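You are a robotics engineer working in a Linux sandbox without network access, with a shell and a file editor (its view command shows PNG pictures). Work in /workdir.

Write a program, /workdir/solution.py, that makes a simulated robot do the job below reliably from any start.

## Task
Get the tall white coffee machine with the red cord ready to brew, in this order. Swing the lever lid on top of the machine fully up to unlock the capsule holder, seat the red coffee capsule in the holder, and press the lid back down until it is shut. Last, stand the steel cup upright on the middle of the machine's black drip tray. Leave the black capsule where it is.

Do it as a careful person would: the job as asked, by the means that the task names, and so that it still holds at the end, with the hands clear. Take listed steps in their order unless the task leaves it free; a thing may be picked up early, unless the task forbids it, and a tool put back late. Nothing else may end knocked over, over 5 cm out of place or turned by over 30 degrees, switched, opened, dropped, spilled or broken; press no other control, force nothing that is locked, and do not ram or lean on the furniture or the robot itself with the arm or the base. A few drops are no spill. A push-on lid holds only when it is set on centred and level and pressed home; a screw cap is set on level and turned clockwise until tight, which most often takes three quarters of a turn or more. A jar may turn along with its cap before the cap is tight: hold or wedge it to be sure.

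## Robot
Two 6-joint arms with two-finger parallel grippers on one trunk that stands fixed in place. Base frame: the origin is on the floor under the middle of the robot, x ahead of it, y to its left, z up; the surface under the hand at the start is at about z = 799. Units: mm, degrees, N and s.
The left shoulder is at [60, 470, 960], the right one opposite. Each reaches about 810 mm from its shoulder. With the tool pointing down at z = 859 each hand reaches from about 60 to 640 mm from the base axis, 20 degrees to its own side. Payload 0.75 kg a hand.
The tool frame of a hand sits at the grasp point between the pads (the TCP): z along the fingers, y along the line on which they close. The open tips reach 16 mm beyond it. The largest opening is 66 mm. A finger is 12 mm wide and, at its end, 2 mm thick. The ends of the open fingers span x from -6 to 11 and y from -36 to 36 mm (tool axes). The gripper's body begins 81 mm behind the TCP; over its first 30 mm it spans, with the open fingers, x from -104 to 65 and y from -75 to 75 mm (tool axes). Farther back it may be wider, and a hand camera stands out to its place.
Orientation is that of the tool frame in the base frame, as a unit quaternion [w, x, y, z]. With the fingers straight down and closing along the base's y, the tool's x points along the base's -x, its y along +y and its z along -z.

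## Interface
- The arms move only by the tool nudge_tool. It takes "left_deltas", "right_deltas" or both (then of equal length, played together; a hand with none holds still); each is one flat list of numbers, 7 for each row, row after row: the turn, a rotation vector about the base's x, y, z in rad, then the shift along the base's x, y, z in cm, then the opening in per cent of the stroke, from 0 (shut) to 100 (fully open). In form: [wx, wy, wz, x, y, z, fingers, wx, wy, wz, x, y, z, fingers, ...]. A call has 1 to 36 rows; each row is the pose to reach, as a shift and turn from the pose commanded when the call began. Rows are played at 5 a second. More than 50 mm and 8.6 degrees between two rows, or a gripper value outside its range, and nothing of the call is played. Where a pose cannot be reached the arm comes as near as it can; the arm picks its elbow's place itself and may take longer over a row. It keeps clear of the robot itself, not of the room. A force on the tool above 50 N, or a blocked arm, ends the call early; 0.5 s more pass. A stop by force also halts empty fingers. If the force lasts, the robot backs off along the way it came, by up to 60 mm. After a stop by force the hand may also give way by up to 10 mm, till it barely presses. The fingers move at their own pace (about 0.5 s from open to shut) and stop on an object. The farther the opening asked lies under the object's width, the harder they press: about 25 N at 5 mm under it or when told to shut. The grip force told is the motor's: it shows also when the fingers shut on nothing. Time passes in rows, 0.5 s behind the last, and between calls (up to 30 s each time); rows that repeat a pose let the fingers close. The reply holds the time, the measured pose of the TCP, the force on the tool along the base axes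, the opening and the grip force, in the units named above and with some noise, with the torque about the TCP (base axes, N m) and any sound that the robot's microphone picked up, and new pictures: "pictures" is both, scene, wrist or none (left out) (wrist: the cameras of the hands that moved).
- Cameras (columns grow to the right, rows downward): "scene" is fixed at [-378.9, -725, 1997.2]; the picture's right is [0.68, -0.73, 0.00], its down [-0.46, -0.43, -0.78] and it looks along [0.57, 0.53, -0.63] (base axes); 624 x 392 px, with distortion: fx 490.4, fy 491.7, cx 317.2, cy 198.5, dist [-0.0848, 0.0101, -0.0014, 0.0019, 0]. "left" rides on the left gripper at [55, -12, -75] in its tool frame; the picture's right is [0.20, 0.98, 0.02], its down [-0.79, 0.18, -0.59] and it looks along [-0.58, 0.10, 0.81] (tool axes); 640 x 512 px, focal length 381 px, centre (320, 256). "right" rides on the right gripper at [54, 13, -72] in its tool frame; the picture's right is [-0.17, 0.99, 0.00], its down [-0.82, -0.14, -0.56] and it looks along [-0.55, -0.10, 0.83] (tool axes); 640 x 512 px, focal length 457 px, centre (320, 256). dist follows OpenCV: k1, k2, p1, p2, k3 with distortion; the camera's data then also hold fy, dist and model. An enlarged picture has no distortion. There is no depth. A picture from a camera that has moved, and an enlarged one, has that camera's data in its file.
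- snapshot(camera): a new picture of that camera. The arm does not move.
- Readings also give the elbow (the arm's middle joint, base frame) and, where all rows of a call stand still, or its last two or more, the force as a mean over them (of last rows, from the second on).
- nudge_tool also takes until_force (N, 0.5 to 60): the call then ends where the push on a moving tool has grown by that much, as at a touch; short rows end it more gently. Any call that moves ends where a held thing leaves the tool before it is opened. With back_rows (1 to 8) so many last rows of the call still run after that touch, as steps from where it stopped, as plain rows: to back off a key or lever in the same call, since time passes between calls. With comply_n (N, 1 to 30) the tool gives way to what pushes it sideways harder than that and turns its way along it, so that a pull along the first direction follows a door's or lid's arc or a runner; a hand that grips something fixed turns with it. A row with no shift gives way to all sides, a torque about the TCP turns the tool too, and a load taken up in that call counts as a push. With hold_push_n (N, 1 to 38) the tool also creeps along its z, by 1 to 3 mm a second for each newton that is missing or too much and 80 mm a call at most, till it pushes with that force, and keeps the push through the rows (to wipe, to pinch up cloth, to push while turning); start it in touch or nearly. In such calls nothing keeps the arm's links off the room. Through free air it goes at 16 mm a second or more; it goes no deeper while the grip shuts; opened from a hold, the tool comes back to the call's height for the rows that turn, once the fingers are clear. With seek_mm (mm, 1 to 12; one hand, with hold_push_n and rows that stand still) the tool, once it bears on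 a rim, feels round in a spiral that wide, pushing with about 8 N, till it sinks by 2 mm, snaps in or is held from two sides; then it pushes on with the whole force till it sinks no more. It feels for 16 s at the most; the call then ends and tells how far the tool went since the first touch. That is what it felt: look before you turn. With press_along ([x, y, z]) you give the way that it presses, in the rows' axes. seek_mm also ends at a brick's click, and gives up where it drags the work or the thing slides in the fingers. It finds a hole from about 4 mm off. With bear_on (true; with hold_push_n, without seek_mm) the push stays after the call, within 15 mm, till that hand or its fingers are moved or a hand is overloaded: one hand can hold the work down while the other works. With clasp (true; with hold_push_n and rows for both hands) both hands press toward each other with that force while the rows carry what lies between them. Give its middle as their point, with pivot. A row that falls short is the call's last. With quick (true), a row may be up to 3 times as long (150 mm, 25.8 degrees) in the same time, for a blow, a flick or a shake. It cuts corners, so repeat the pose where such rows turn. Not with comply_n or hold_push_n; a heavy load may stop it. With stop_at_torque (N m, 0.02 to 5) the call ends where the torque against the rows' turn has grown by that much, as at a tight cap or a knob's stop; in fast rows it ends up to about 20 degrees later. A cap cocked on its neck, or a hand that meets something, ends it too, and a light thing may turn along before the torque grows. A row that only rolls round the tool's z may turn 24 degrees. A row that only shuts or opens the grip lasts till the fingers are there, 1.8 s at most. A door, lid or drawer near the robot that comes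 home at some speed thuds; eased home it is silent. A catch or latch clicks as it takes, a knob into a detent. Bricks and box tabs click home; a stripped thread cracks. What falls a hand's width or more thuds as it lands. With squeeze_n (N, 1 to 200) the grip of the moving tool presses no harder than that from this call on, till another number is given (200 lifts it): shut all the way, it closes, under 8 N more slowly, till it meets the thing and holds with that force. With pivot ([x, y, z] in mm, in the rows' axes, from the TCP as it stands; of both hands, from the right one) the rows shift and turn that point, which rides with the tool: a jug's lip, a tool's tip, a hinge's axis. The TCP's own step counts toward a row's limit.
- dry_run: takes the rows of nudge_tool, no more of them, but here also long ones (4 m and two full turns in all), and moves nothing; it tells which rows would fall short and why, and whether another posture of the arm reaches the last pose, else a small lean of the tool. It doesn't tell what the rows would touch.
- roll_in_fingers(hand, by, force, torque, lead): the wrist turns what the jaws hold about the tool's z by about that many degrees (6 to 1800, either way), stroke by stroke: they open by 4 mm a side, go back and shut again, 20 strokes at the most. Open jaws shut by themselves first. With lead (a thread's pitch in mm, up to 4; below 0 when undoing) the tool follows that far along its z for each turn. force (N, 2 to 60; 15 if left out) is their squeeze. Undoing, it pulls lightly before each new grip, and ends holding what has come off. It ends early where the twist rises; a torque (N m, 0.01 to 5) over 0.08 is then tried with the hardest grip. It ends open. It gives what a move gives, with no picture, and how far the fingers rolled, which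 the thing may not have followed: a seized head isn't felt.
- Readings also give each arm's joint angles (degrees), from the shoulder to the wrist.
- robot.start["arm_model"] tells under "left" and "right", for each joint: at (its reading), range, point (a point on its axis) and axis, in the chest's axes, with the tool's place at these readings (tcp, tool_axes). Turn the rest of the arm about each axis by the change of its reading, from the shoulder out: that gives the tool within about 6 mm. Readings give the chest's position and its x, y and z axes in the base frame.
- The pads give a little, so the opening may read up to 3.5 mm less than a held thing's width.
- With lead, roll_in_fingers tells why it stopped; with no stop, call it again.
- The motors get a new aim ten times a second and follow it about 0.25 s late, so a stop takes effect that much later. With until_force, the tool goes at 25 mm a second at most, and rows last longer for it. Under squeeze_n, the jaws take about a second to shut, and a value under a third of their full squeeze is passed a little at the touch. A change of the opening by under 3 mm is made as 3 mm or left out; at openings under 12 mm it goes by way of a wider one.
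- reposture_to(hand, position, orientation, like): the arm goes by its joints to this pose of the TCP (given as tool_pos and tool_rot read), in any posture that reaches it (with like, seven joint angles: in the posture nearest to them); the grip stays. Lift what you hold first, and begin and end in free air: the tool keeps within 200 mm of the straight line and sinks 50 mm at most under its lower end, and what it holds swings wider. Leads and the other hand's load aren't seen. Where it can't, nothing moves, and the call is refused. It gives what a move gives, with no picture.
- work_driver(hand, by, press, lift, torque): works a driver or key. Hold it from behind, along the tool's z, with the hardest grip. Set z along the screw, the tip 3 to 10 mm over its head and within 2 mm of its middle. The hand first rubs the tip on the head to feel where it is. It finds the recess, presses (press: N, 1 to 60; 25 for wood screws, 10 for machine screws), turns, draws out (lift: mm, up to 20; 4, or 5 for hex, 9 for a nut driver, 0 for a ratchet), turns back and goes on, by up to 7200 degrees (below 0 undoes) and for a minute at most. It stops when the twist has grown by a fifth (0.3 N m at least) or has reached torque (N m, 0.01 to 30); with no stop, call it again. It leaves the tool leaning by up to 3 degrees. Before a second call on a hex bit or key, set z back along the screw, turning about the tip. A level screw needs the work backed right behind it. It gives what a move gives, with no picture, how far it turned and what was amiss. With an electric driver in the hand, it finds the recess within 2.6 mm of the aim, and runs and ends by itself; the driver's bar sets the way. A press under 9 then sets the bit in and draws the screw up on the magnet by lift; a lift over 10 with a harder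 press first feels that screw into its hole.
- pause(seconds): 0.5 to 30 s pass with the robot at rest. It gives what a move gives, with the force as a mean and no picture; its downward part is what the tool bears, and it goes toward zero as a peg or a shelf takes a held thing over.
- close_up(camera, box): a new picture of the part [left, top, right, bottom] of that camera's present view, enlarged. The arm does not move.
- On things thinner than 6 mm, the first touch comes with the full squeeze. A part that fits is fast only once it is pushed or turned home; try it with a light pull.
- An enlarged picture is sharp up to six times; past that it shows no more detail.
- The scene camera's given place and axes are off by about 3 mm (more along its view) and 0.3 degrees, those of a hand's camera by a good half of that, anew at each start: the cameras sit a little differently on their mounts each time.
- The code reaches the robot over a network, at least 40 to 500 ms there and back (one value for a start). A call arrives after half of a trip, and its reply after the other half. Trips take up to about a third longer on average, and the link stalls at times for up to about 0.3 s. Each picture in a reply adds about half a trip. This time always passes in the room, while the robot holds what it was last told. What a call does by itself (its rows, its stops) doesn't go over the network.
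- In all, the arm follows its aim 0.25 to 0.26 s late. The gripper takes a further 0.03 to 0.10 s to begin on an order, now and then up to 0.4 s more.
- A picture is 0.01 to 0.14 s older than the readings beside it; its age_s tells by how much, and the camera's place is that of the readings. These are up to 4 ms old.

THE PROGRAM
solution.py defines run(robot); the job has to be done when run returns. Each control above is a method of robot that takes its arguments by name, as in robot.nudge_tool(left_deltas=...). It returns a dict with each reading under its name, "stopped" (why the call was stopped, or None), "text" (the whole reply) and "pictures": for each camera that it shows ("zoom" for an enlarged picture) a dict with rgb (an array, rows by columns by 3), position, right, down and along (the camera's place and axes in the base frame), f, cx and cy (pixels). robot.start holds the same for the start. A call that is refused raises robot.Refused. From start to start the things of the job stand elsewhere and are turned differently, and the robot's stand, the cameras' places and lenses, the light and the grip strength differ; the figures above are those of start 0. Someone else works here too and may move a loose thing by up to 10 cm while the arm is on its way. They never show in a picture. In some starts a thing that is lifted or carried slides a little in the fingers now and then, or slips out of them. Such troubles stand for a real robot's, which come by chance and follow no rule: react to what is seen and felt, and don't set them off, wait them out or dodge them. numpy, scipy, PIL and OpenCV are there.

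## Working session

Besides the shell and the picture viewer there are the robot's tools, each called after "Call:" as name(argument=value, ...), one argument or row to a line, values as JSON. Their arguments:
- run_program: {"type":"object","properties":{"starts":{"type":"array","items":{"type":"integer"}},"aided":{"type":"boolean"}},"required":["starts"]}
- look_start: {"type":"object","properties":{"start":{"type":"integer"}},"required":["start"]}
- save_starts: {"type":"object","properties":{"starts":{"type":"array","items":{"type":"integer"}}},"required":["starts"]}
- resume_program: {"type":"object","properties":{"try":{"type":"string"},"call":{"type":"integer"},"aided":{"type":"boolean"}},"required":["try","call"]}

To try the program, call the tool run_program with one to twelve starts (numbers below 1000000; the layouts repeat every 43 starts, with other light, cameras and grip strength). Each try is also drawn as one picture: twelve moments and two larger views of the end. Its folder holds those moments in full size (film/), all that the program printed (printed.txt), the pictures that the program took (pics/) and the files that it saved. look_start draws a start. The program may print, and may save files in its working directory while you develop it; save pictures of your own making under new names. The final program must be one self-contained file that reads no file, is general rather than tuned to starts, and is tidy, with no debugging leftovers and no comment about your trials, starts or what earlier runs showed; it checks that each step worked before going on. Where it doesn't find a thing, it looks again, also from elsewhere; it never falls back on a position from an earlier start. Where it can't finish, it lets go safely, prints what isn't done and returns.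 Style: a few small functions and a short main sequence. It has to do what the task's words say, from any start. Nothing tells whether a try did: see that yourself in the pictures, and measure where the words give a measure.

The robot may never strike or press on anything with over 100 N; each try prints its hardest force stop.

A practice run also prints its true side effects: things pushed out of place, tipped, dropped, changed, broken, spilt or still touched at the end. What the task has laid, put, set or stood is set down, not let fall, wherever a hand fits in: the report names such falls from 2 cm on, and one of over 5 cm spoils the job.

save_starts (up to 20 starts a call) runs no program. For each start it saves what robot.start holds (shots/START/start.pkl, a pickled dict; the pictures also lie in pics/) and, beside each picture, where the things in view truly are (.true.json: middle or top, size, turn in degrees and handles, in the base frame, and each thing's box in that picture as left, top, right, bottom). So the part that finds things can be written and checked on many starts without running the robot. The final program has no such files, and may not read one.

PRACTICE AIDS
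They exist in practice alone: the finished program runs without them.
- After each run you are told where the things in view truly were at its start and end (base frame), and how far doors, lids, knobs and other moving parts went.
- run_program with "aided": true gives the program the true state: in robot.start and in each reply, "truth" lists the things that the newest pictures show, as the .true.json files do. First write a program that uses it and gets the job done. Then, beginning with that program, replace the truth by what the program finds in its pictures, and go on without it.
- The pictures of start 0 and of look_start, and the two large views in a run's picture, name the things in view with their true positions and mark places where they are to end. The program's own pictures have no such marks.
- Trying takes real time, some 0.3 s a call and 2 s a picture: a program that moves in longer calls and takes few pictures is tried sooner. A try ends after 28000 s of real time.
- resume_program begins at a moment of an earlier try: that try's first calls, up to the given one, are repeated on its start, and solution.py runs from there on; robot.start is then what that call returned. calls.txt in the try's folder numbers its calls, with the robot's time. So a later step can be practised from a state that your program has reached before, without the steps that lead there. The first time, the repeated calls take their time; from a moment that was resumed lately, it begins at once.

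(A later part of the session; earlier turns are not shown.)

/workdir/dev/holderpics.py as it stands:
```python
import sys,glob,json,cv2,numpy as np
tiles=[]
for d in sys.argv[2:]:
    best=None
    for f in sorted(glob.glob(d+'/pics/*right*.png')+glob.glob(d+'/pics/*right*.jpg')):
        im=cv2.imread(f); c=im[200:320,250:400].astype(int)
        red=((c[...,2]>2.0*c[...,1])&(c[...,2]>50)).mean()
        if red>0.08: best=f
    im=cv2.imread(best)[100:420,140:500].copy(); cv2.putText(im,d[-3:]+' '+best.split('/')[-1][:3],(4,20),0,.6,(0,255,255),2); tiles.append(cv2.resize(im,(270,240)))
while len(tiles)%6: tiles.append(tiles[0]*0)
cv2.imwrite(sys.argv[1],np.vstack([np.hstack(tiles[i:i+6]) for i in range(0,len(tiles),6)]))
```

Call:
run_program(
  starts=[477,478,479,480,481,482,483,484,485,486,487,488],
)

```text
start 477: the program ran to its end; ended at 313 s after 183 calls; force stops 0; side effects: none; picture: runs/074_start477/film.png
truly, at the start (base frame, mm): capsule lid middle [610.0, -375.0, 1145.0], turned to -0.0 degrees (shut 0.0, open 100.0); coffee capsule middle [536.0, 141.0, 815.0], turned -135.0 degrees; steel cup middle [508.0, 275.0, 839.0], turned 0.0 degrees; coffee machine drip tray top [579.0, -377.0, 868.0], turned -86.0 degrees; long coffee key middle [540.0, -398.0, 1044.0], slid to -0.0 (shut 0.0, open 2.0); espresso key middle [537.0, -362.0, 1044.0], slid to -0.0 (shut 0.0, open 2.0); capsule coffee machine middle [656.0, -372.0, 963.0], turned -86.0 degrees; long spoon middle [427.0, 740.0, 803.0], turned 176.0 degrees
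truly, at the end (base frame, mm): capsule lid middle [610.0, -374.0, 1145.0], turned to -0.0 degrees (shut 0.0, open 100.0); coffee capsule middle [607.0, -375.0, 1120.0], turned 163.0 degrees; steel cup middle [578.0, -377.0, 906.0], turned -32.0 degrees; coffee machine drip tray top [579.0, -377.0, 868.0], turned -86.0 degrees; long coffee key middle [540.0, -397.0, 1044.0], slid to -0.0 (shut 0.0, open 2.0); espresso key middle [537.0, -361.0, 1044.0], slid to -0.0 (shut 0.0, open 2.0); long spoon middle [427.0, 740.0, 803.0], turned 176.0 degrees
truly, parts that move: capsule lid turns from 0 (shut) to 100 (open) degrees: -0 at the start, -0 to 100 on the way, -0 at the end; long coffee key slides from 0 (shut) to 2 (open) mm: -0 at the start, -0 to -0 on the way, -0 at the end; espresso key slides from 0 (shut) to 2 (open) mm: -0 at the start, -0 to -0 on the way, -0 at the end; humidifier mist dial turns from 0 (shut) to 120 (open) degrees: 0 at the start, 0 to 0 on the way, 0 at the end; long counter near door turns from 0 (shut) to 100 (open) degrees: 0 at the start, 0 to 0 on the way, 0 at the end; long counter far door turns from 0 (shut) to 100 (open) degrees: 0 at the start, 0 to 0 on the way, 0 at the end; toaster browning dial turns from 0 (shut) to 250 (open) degrees: 100 at the start, 100 to 100 on the way, 100 at the end
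The machine is ready to brew.

start 478: the program ran to its end; ended at 376 s after 227 calls; force stops 0; side effects: none; picture: runs/074_start478/film.png
truly, at the start (base frame, mm): capsule lid middle [594.0, -302.0, 1140.0], turned to -0.0 degrees (shut 0.0, open 100.0); coffee capsule middle [415.0, 227.0, 809.0], turned 12.0 degrees; steel cup middle [556.0, 336.0, 834.0], turned 51.0 degrees; coffee machine drip tray top [563.0, -307.0, 863.0], turned -82.0 degrees; capsule coffee machine middle [639.0, -296.0, 958.0], turned -82.0 degrees; television power key middle [659.0, -694.0, 1061.0], slid to -0.0 (shut 0.0, open 2.0); humidifier mist dial middle [614.0, 480.0, 838.0], turned to 0.0 degrees (shut 0.0, open 120.0)
truly, at the end (base frame, mm): capsule lid middle [594.0, -302.0, 1140.0], turned to -0.0 degrees (shut 0.0, open 100.0); steel cup middle [561.0, -305.0, 901.0], turned 25.0 degrees; coffee machine drip tray top [563.0, -307.0, 863.0], turned -82.0 degrees; espresso key middle [520.0, -295.0, 1039.0], slid to -0.0 (shut 0.0, open 2.0)
truly, parts that move: capsule lid turns from 0 (shut) to 100 (open) degrees: -0 at the start, -0 to 100 on the way, -0 at the end; television power key slides from 0 (shut) to 2 (open) mm: -0 at the start, -0 to -0 on the way, -0 at the end; humidifier mist dial turns from 0 (shut) to 120 (open) degrees: 0 at the start, 0 to 0 on the way, 0 at the end; espresso key slides from 0 (shut) to 2 (open) mm: -0 at the start, -0 to -0 on the way, -0 at the end; long coffee key slides from 0 (shut) to 2 (open) mm: -0 at the start, -0 to -0 on the way, -0 at the end
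Trying to stand the cup on the tray: the steel cup has slid in the fingers
Trying to stand the cup on the tray: the steel cup does not stand where it was expected
The machine is ready to brew.

start 479: the program ran to its end; ended at 390 s after 192 calls; force stops 0; side effects: none; picture: runs/074_start479/film.png
truly, at the start (base frame, mm): capsule lid middle [561.0, -294.0, 1138.0], turned to -0.0 degrees (shut 0.0, open 100.0); coffee capsule middle [476.0, 212.0, 808.0], turned 177.0 degrees; steel cup middle [489.0, 360.0, 833.0], turned 83.0 degrees; coffee machine drip tray top [530.0, -299.0, 861.0], turned -83.0 degrees; long coffee key middle [492.0, -322.0, 1037.0], slid to -0.0 (shut 0.0, open 2.0); espresso key middle [488.0, -286.0, 1037.0], slid to -0.0 (shut 0.0, open 2.0); television power key middle [622.0, -686.0, 1059.0], slid to -0.0 (shut 0.0, open 2.0); capsule coffee machine middle [606.0, -289.0, 956.0], turned -83.0 degrees; humidifier mist dial middle [589.0, 488.0, 836.0], turned to 0.0 degrees (shut 0.0, open 120.0); humidifier tank middle [673.0, 542.0, 949.0], turned -91.0 degrees
truly, at the end (base frame, mm): capsule lid middle [561.0, -294.0, 1138.0], turned to -0.0 degrees (shut 0.0, open 100.0); steel cup middle [525.0, -295.0, 900.0], turned 58.0 degrees; coffee machine drip tray top [530.0, -299.0, 861.0], turned -83.0 degrees; long coffee key middle [492.0, -322.0, 1037.0], slid to -0.0 (shut 0.0, open 2.0); espresso key middle [488.0, -286.0, 1037.0], slid to -0.0 (shut 0.0, open 2.0); long spoon middle [306.0, 807.0, 796.0], turned 179.0 degrees; humidifier mist dial middle [589.0, 488.0, 836.0], turned to 0.0 degrees (shut 0.0, open 120.0); capsule coffee machine middle [607.0, -289.0, 956.0], turned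 -83.0 degrees; toaster browning dial middle [432.0, 805.0, 832.0], turned to 100.0 degrees (shut 0.0, open 250.0)
truly, parts that move: capsule lid turns from 0 (shut) to 100 (open) degrees: -0 at the start, -0 to 100 on the way, -0 at the end; long coffee key slides from 0 (shut) to 2 (open) mm: -0 at the start, -0 to -0 on the way, -0 at the end; espresso key slides from 0 (shut) to 2 (open) mm: -0 at the start, -0 to -0 on the way, -0 at the end; television power key slides from 0 (shut) to 2 (open) mm: -0 at the start, -0 to -0 on the way, -0 at the end; humidifier mist dial turns from 0 (shut) to 120 (open) degrees: 0 at the start, 0 to 0 on the way, 0 at the end; toaster browning dial turns from 0 (shut) to 250 (open) degrees: 100 at the start, 100 to 100 on the way, 100 at the end; long counter near door turns from 0 (shut) to 100 (open) degrees: 0 at the start, 0 to 0 on the way, 0 at the end; long counter far door turns from 0 (shut) to 100 (open) degrees: 0 at the start, 0 to 0 on the way, 0 at the end
Trying to stand the cup on the tray: the steel cup does not stand where it was expected
The machine is ready to brew.

start 480: the program ran to its end; ended at 329 s after 190 calls; force stops 0; side effects: none; picture: runs/074_start480/film.png
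truly, at the start (base frame, mm): capsule lid middle [591.0, -368.0, 1147.0], turned to -0.0 degrees (shut 0.0, open 100.0); coffee capsule middle [526.0, 248.0, 817.0], turned 110.0 degrees; steel cup middle [445.0, 374.0, 843.0], turned -72.0 degrees; coffee machine drip tray top [560.0, -371.0, 870.0], turned -87.0 degrees; long coffee key middle [520.0, -391.0, 1046.0], slid to -0.0 (shut 0.0, open 2.0); capsule coffee machine middle [636.0, -367.0, 966.0], turned -87.0 degrees; long spoon middle [425.0, 749.0, 806.0], turned 175.0 degrees
truly, at the end (base frame, mm): capsule lid middle [591.0, -368.0, 1147.0], turned to -0.0 degrees (shut 0.0, open 100.0); coffee capsule middle [588.0, -369.0, 1122.0], turned 51.0 degrees; steel cup middle [560.0, -366.0, 910.0], turned -77.0 degrees; coffee machine drip tray top [559.0, -370.0, 870.0], turned -87.0 degrees; long coffee key middle [520.0, -390.0, 1046.0], slid to -0.0 (shut 0.0, open 2.0); espresso key middle [518.0, -354.0, 1046.0], slid to -0.0 (shut 0.0, open 2.0); long spoon middle [425.0, 749.0, 806.0], turned 175.0 degrees; capsule coffee machine middle [636.0, -367.0, 966.0], turned -87.0 degrees
truly, parts that move: capsule lid turns from 0 (shut) to 100 (open) degrees: -0 at the start, -0 to 100 on the way, -0 at the end; long coffee key slides from 0 (shut) to 2 (open) mm: -0 at the start, -0 to -0 on the way, -0 at the end; espresso key slides from 0 (shut) to 2 (open) mm: -0 at the start, -0 to -0 on the way, -0 at the end; humidifier mist dial turns from 0 (shut) to 120 (open) degrees: 0 at the start, 0 to 0 on the way, 0 at the end; long counter near door turns from 0 (shut) to 100 (open) degrees: 0 at the start, 0 to 0 on the way, 0 at the end; long counter far door turns from 0 (shut) to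 100 (open) degrees: 0 at the start, 0 to 0 on the way, 0 at the end; toaster lever slides from 0 (shut) to 76 (open) mm: -0 at the start, -0 to -0 on the way, -0 at the end
The machine is ready to brew.

start 481: the program ran to its end; ended at 418 s after 208 calls; force stops 0; side effects: none; picture: runs/074_start481/film.png
truly, at the start (base frame, mm): capsule lid middle [576.0, -304.0, 1145.0], turned to -0.0 degrees (shut 0.0, open 100.0); coffee capsule middle [329.0, 201.0, 815.0], turned 118.0 degrees; steel cup middle [474.0, 257.0, 839.0], turned 19.0 degrees; coffee machine drip tray top [545.0, -309.0, 868.0], turned -82.0 degrees; capsule coffee machine middle [621.0, -298.0, 964.0], turned -82.0 degrees; humidifier mist dial middle [594.0, 478.0, 843.0], turned to 0.0 degrees (shut 0.0, open 120.0); humidifier tank middle [677.0, 534.0, 956.0], turned -90.0 degrees; long spoon middle [307.0, 793.0, 804.0], turned -180.0 degrees
truly, at the end (base frame, mm): capsule lid middle [576.0, -303.0, 1145.0], turned to -0.0 degrees (shut 0.0, open 100.0); steel cup middle [543.0, -306.0, 906.0], turned 8.0 degrees
truly, parts that move: capsule lid turns from 0 (shut) to 100 (open) degrees: -0 at the start, -0 to 100 on the way, -0 at the end; humidifier mist dial turns from 0 (shut) to 120 (open) degrees: 0 at the start, 0 to 0 on the way, 0 at the end; toaster browning dial turns from 0 (shut) to 250 (open) degrees: 100 at the start, 100 to 100 on the way, 100 at the end; espresso key slides from 0 (shut) to 2 (open) mm: -0 at the start, -0 to -0 on the way, -0 at the end; long coffee key slides from 0 (shut) to 2 (open) mm: -0 at the start, -0 to -0 on the way, -0 at the end; long counter near door turns from 0 (shut) to 100 (open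) degrees: 0 at the start, 0 to 0 on the way, 0 at the end; long counter far door turns from 0 (shut) to 100 (open) degrees: 0 at the start, 0 to 0 on the way, 0 at the end
Trying to stand the cup on the tray: the steel cup does not stand where it was expected
The machine is ready to brew.

start 482: the program ran to its end; ended at 312 s after 190 calls; force stops 0; side effects: none; picture: runs/074_start482/film.png
truly, at the start (base frame, mm): capsule lid middle [556.0, -266.0, 1135.0], turned to -0.0 degrees (shut 0.0, open 100.0); coffee capsule middle [394.0, 204.0, 805.0], turned 25.0 degrees; steel cup middle [332.0, 369.0, 828.0], turned 170.0 degrees; coffee machine drip tray top [525.0, -272.0, 858.0], turned -81.0 degrees; television power key middle [631.0, -656.0, 1056.0], slid to -0.0 (shut 0.0, open 2.0); humidifier mist dial middle [556.0, 516.0, 833.0], turned to 0.0 degrees (shut 0.0, open 120.0); humidifier tank middle [638.0, 573.0, 946.0], turned -89.0 degrees; capsule coffee machine middle [601.0, -260.0, 954.0], turned -81.0 degrees
truly, at the end (base frame, mm): capsule lid middle [556.0, -266.0, 1135.0], turned to -0.0 degrees (shut 0.0, open 100.0); coffee capsule middle [555.0, -269.0, 1110.0], turned -8.0 degrees; steel cup middle [524.0, -269.0, 895.0], turned 128.0 degrees; coffee machine drip tray top [525.0, -272.0, 858.0], turned -81.0 degrees; humidifier mist dial middle [556.0, 516.0, 833.0], turned to 0.0 degrees (shut 0.0, open 120.0)
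truly, parts that move: capsule lid turns from 0 (shut) to 100 (open) degrees: -0 at the start, -0 to 100 on the way, -0 at the end; television power key slides from 0 (shut) to 2 (open) mm: -0 at the start, -0 to -0 on the way, -0 at the end; humidifier mist dial turns from 0 (shut) to 120 (open) degrees: 0 at the start, 0 to 0 on the way, 0 at the end; toaster browning dial turns from 0 (shut) to 250 (open) degrees: 100 at the start, 100 to 100 on the way, 100 at the end; espresso key slides from 0 (shut) to 2 (open) mm: -0 at the start, -0 to -0 on the way, -0 at the end; long coffee key slides from 0 (shut) to 2 (open) mm: -0 at the start, -0 to -0 on the way, -0 at the end
The machine is ready to brew.

start 483: the program ran to its end; ended at 253 s after 140 calls; force stops 0; side effects: none; picture: runs/074_start483/film.png
truly, at the start (base frame, mm): capsule lid middle [381.0, -844.0, 1151.0], turned to -0.0 degrees (shut 0.0, open 100.0); coffee capsule middle [647.0, -431.0, 820.0], turned 148.0 degrees; capsule holder top [377.0, -842.0, 1112.0], turned -126.0 degrees; steel cup middle [719.0, -208.0, 848.0], turned -154.0 degrees; coffee machine drip tray top [355.0, -826.0, 874.0], turned -126.0 degrees; long coffee key middle [311.0, -817.0, 1050.0], slid to -0.0 (shut 0.0, open 2.0); espresso key middle [332.0, -788.0, 1050.0], slid to -0.0 (shut 0.0, open 2.0); capsule coffee machine middle [418.0, -871.0, 969.0], turned -126.0 degrees
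truly, at the end (base frame, mm): capsule lid middle [382.0, -843.0, 1151.0], turned to -0.0 degrees (shut 0.0, open 100.0); coffee capsule middle [381.0, -843.0, 1125.0], turned 96.0 degrees; steel cup middle [354.0, -823.0, 915.0], turned 172.0 degrees; coffee machine drip tray top [356.0, -825.0, 874.0], turned -126.0 degrees
truly, parts that move: capsule lid turns from 0 (shut) to 100 (open) degrees: -0 at the start, -0 to 100 on the way, -0 at the end; long coffee key slides from 0 (shut) to 2 (open) mm: -0 at the start, -0 to -0 on the way, -0 at the end; espresso key slides from 0 (shut) to 2 (open) mm: -0 at the start, -0 to -0 on the way, -0 at the end; humidifier mist dial turns from 0 (shut) to 120 (open) degrees: 0 at the start, 0 to 0 on the way, 0 at the end; long counter near door turns from 0 (shut) to 100 (open) degrees: 0 at the start, 0 to 0 on the way, 0 at the end; long counter far door turns from 0 (shut) to 100 (open) degrees: 0 at the start, 0 to 0 on the way, 0 at the end; toaster browning dial turns from 0 (shut) to 250 (open) degrees: 100 at the start, 100 to 100 on the way, 100 at the end
The machine is ready to brew.

start 484: the program ran to its end; ended at 358 s after 188 calls; force stops 0; side effects: none; picture: runs/074_start484/film.png
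truly, at the start (base frame, mm): capsule lid middle [560.0, -331.0, 1146.0], turned to -0.0 degrees (shut 0.0, open 100.0); coffee capsule middle [391.0, 191.0, 815.0], turned -129.0 degrees; steel cup middle [505.0, 246.0, 843.0], turned 145.0 degrees; coffee machine drip tray top [528.0, -333.0, 868.0], turned -86.0 degrees; long coffee key middle [489.0, -354.0, 1044.0], slid to -0.0 (shut 0.0, open 2.0); capsule coffee machine middle [605.0, -328.0, 964.0], turned -86.0 degrees; long spoon middle [367.0, 783.0, 804.0], turned 176.0 degrees
truly, at the end (base frame, mm): capsule lid middle [560.0, -332.0, 1146.0], turned to -0.0 degrees (shut 0.0, open 100.0); coffee capsule middle [556.0, -331.0, 1120.0], turned 179.0 degrees; steel cup middle [526.0, -331.0, 910.0], turned 143.0 degrees; coffee machine drip tray top [529.0, -335.0, 868.0], turned -86.0 degrees; long coffee key middle [490.0, -356.0, 1044.0], slid to -0.0 (shut 0.0, open 2.0); espresso key middle [487.0, -320.0, 1044.0], slid to -0.0 (shut 0.0, open 2.0); capsule coffee machine middle [605.0, -329.0, 964.0], turned -86.0 degrees
truly, parts that move: capsule lid turns from 0 (shut) to 100 (open) degrees: -0 at the start, -0 to 100 on the way, -0 at the end; long coffee key slides from 0 (shut) to 2 (open) mm: -0 at the start, -0 to -0 on the way, -0 at the end; espresso key slides from 0 (shut) to 2 (open) mm: -0 at the start, -0 to -0 on the way, -0 at the end; humidifier mist dial turns from 0 (shut) to 120 (open) degrees: 0 at the start, 0 to 0 on the way, 0 at the end
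The machine is ready to brew.

start 485: the program ran to its end; ended at 368 s after 221 calls; force stops 0; side effects: none; picture: runs/074_start485/film.png
truly, at the start (base frame, mm): capsule lid middle [624.0, -355.0, 1136.0], turned to -0.0 degrees (shut 0.0, open 100.0); coffee capsule middle [427.0, 225.0, 806.0], turned -39.0 degrees; steel cup middle [557.0, 364.0, 834.0], turned -60.0 degrees; coffee machine drip tray top [593.0, -359.0, 859.0], turned -84.0 degrees; long coffee key middle [554.0, -381.0, 1035.0], slid to -0.0 (shut 0.0, open 2.0); capsule coffee machine middle [669.0, -350.0, 955.0], turned -84.0 degrees; long spoon middle [389.0, 750.0, 795.0], turned 178.0 degrees
truly, at the end (base frame, mm): capsule lid middle [624.0, -354.0, 1136.0], turned to -0.0 degrees (shut 0.0, open 100.0); steel cup middle [590.0, -357.0, 901.0], turned -35.0 degrees; coffee machine drip tray top [593.0, -358.0, 859.0], turned -84.0 degrees; long spoon middle [389.0, 750.0, 795.0], turned 178.0 degrees
truly, parts that move: capsule lid turns from 0 (shut) to 100 (open) degrees: -0 at the start, -0 to 100 on the way, -0 at the end; long coffee key slides from 0 (shut) to 2 (open) mm: -0 at the start, -0 to -0 on the way, -0 at the end; espresso key slides from 0 (shut) to 2 (open) mm: -0 at the start, -0 to -0 on the way, -0 at the end; humidifier mist dial turns from 0 (shut) to 120 (open) degrees: 0 at the start, 0 to 0 on the way, 0 at the end
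Trying to stand the cup on the tray: the steel cup has slid in the fingers
The machine is ready to brew.

start 486: the program ran to its end; ended at 240 s after 136 calls; force stops 0; side effects: none; picture: runs/074_start486/film.png
truly, at the start (base frame, mm): capsule lid middle [391.0, -838.0, 1143.0], turned to -0.0 degrees (shut 0.0, open 100.0); coffee capsule middle [549.0, -332.0, 813.0], turned 52.0 degrees; steel cup middle [750.0, -279.0, 839.0], turned -139.0 degrees; coffee machine drip tray top [363.0, -823.0, 866.0], turned -120.0 degrees; long coffee key middle [319.0, -818.0, 1042.0], slid to -0.0 (shut 0.0, open 2.0); espresso key middle [337.0, -787.0, 1042.0], slid to -0.0 (shut 0.0, open 2.0); capsule coffee machine middle [430.0, -862.0, 961.0], turned -120.0 degrees
truly, at the end (base frame, mm): capsule lid middle [390.0, -838.0, 1143.0], turned to -0.0 degrees (shut 0.0, open 100.0); steel cup middle [363.0, -822.0, 906.0], turned 172.0 degrees; coffee machine drip tray top [363.0, -822.0, 866.0], turned -121.0 degrees; espresso key middle [338.0, -786.0, 1042.0], slid to -0.0 (shut 0.0, open 2.0); long coffee key middle [319.0, -817.0, 1042.0], slid to -0.0 (shut 0.0, open 2.0)
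truly, parts that move: capsule lid turns from 0 (shut) to 100 (open) degrees: -0 at the start, -0 to 100 on the way, -0 at the end; long coffee key slides from 0 (shut) to 2 (open) mm: -0 at the start, -0 to -0 on the way, -0 at the end; espresso key slides from 0 (shut) to 2 (open) mm: -0 at the start, -0 to -0 on the way, -0 at the end; humidifier mist dial turns from 0 (shut) to 120 (open) degrees: 0 at the start, 0 to 0 on the way, 0 at the end; long counter near door turns from 0 (shut) to 100 (open) degrees: 0 at the start, 0 to 0 on the way, 0 at the end; long counter far door turns from 0 (shut) to 100 (open) degrees: 0 at the start, 0 to 0 on the way, 0 at the end; toaster browning dial turns from 0 (shut) to 250 (open) degrees: 100 at the start, 100 to 100 on the way, 100 at the end
Trying to swing the lid up: the machine does not show where it was expected
The machine is ready to brew.

start 487: the program ran to its end; ended at 392 s after 180 calls; force stops 0; side effects: none; picture: runs/074_start487/film.png
truly, at the start (base frame, mm): capsule lid middle [564.0, -292.0, 1147.0], turned to -0.0 degrees (shut 0.0, open 100.0); coffee capsule middle [322.0, 160.0, 816.0], turned 130.0 degrees; steel cup middle [291.0, 420.0, 845.0], turned 150.0 degrees; coffee machine drip tray top [533.0, -298.0, 869.0], turned -79.0 degrees; long coffee key middle [496.0, -324.0, 1045.0], slid to -0.0 (shut 0.0, open 2.0); espresso key middle [490.0, -288.0, 1045.0], slid to -0.0 (shut 0.0, open 2.0); humidifier tank middle [625.0, 550.0, 957.0], turned -87.0 degrees; humidifier mist dial middle [544.0, 491.0, 844.0], turned to 0.0 degrees (shut 0.0, open 120.0); capsule coffee machine middle [608.0, -284.0, 965.0], turned -79.0 degrees; television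 power key middle [648.0, -679.0, 1067.0], slid to -0.0 (shut 0.0, open 2.0); humidifier middle [626.0, 520.0, 927.0], turned -87.0 degrees; long spoon middle [242.0, 791.0, 805.0], turned -177.0 degrees
truly, at the end (base frame, mm): capsule lid middle [564.0, -291.0, 1147.0], turned to -0.0 degrees (shut 0.0, open 100.0); steel cup middle [531.0, -296.0, 912.0], turned 118.0 degrees; coffee machine drip tray top [533.0, -298.0, 869.0], turned -79.0 degrees; long spoon middle [242.0, 791.0, 805.0], turned -177.0 degrees; long coffee key middle [496.0, -323.0, 1045.0], slid to -0.0 (shut 0.0, open 2.0); espresso key middle [490.0, -288.0, 1045.0], slid to -0.0 (shut 0.0, open 2.0); humidifier mist dial middle [544.0, 491.0, 844.0], turned to 0.0 degrees (shut 0.0, open 120.0); toaster browning dial middle [369.0, 797.0, 840.0], turned to 100.0 degrees (shut 0.0, open 250.0); humidifier tank middle [625.0, 550.0, 957.0], turned -87.0 degrees; capsule coffee machine middle [608.0, -284.0, 965.0], turned -79.0 degrees
truly, parts that move: capsule lid turns from 0 (shut) to 100 (open) degrees: -0 at the start, -0 to 100 on the way, -0 at the end; long coffee key slides from 0 (shut) to 2 (open) mm: -0 at the start, -0 to -0 on the way, -0 at the end; espresso key slides from 0 (shut) to 2 (open) mm: -0 at the start, -0 to -0 on the way, -0 at the end; humidifier mist dial turns from 0 (shut) to 120 (open) degrees: 0 at the start, 0 to 0 on the way, 0 at the end; television power key slides from 0 (shut) to 2 (open) mm: -0 at the start, -0 to -0 on the way, -0 at the end; toaster browning dial turns from 0 (shut) to 250 (open) degrees: 100 at the start, 100 to 100 on the way, 100 at the end; toaster cancel button slides from 0 (shut) to 2 (open) mm: -0 at the start, -0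 to -0 on the way, -0 at the end; long counter near door turns from 0 (shut) to 100 (open) degrees: 0 at the start, 0 to 0 on the way, 0 at the end
Trying to stand the cup on the tray: the steel cup does not stand where it was expected
The machine is ready to brew.

start 488: the program ran to its end; ended at 350 s after 190 calls; force stops 0; side effects: none; picture: runs/074_start488/film.png
truly, at the start (base frame, mm): capsule lid middle [555.0, -320.0, 1141.0], turned to -0.0 degrees (shut 0.0, open 100.0); coffee capsule middle [475.0, 208.0, 810.0], turned 20.0 degrees; steel cup middle [536.0, 293.0, 838.0], turned 84.0 degrees; coffee machine drip tray top [523.0, -322.0, 864.0], turned -87.0 degrees; capsule coffee machine middle [600.0, -319.0, 959.0], turned -87.0 degrees
truly, at the end (base frame, mm): capsule lid middle [555.0, -321.0, 1141.0], turned to -0.0 degrees (shut 0.0, open 100.0); coffee capsule middle [554.0, -324.0, 1115.0], turned -24.0 degrees; steel cup middle [524.0, -322.0, 905.0], turned 78.0 degrees; capsule coffee machine middle [601.0, -319.0, 959.0], turned -87.0 degrees
truly, parts that move: capsule lid turns from 0 (shut) to 100 (open) degrees: -0 at the start, -0 to 100 on the way, -0 at the end; long coffee key slides from 0 (shut) to 2 (open) mm: -0 at the start, -0 to -0 on the way, -0 at the end; espresso key slides from 0 (shut) to 2 (open) mm: -0 at the start, -0 to -0 on the way, -0 at the end; humidifier mist dial turns from 0 (shut) to 120 (open) degrees: 0 at the start, 0 to 0 on the way, 0 at the end; long counter near door turns from 0 (shut) to 100 (open) degrees: 0 at the start, 0 to 0 on the way, 0 at the end; long counter far door turns from 0 (shut) to 100 (open) degrees: 0 at the start, 0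 to 0 on the way, 0 at the end
The machine is ready to brew.
```

```bash
cd /workdir && python3 dev/holderpics.py /tmp/h074.png runs/074_*
```

```text
(no output)
```

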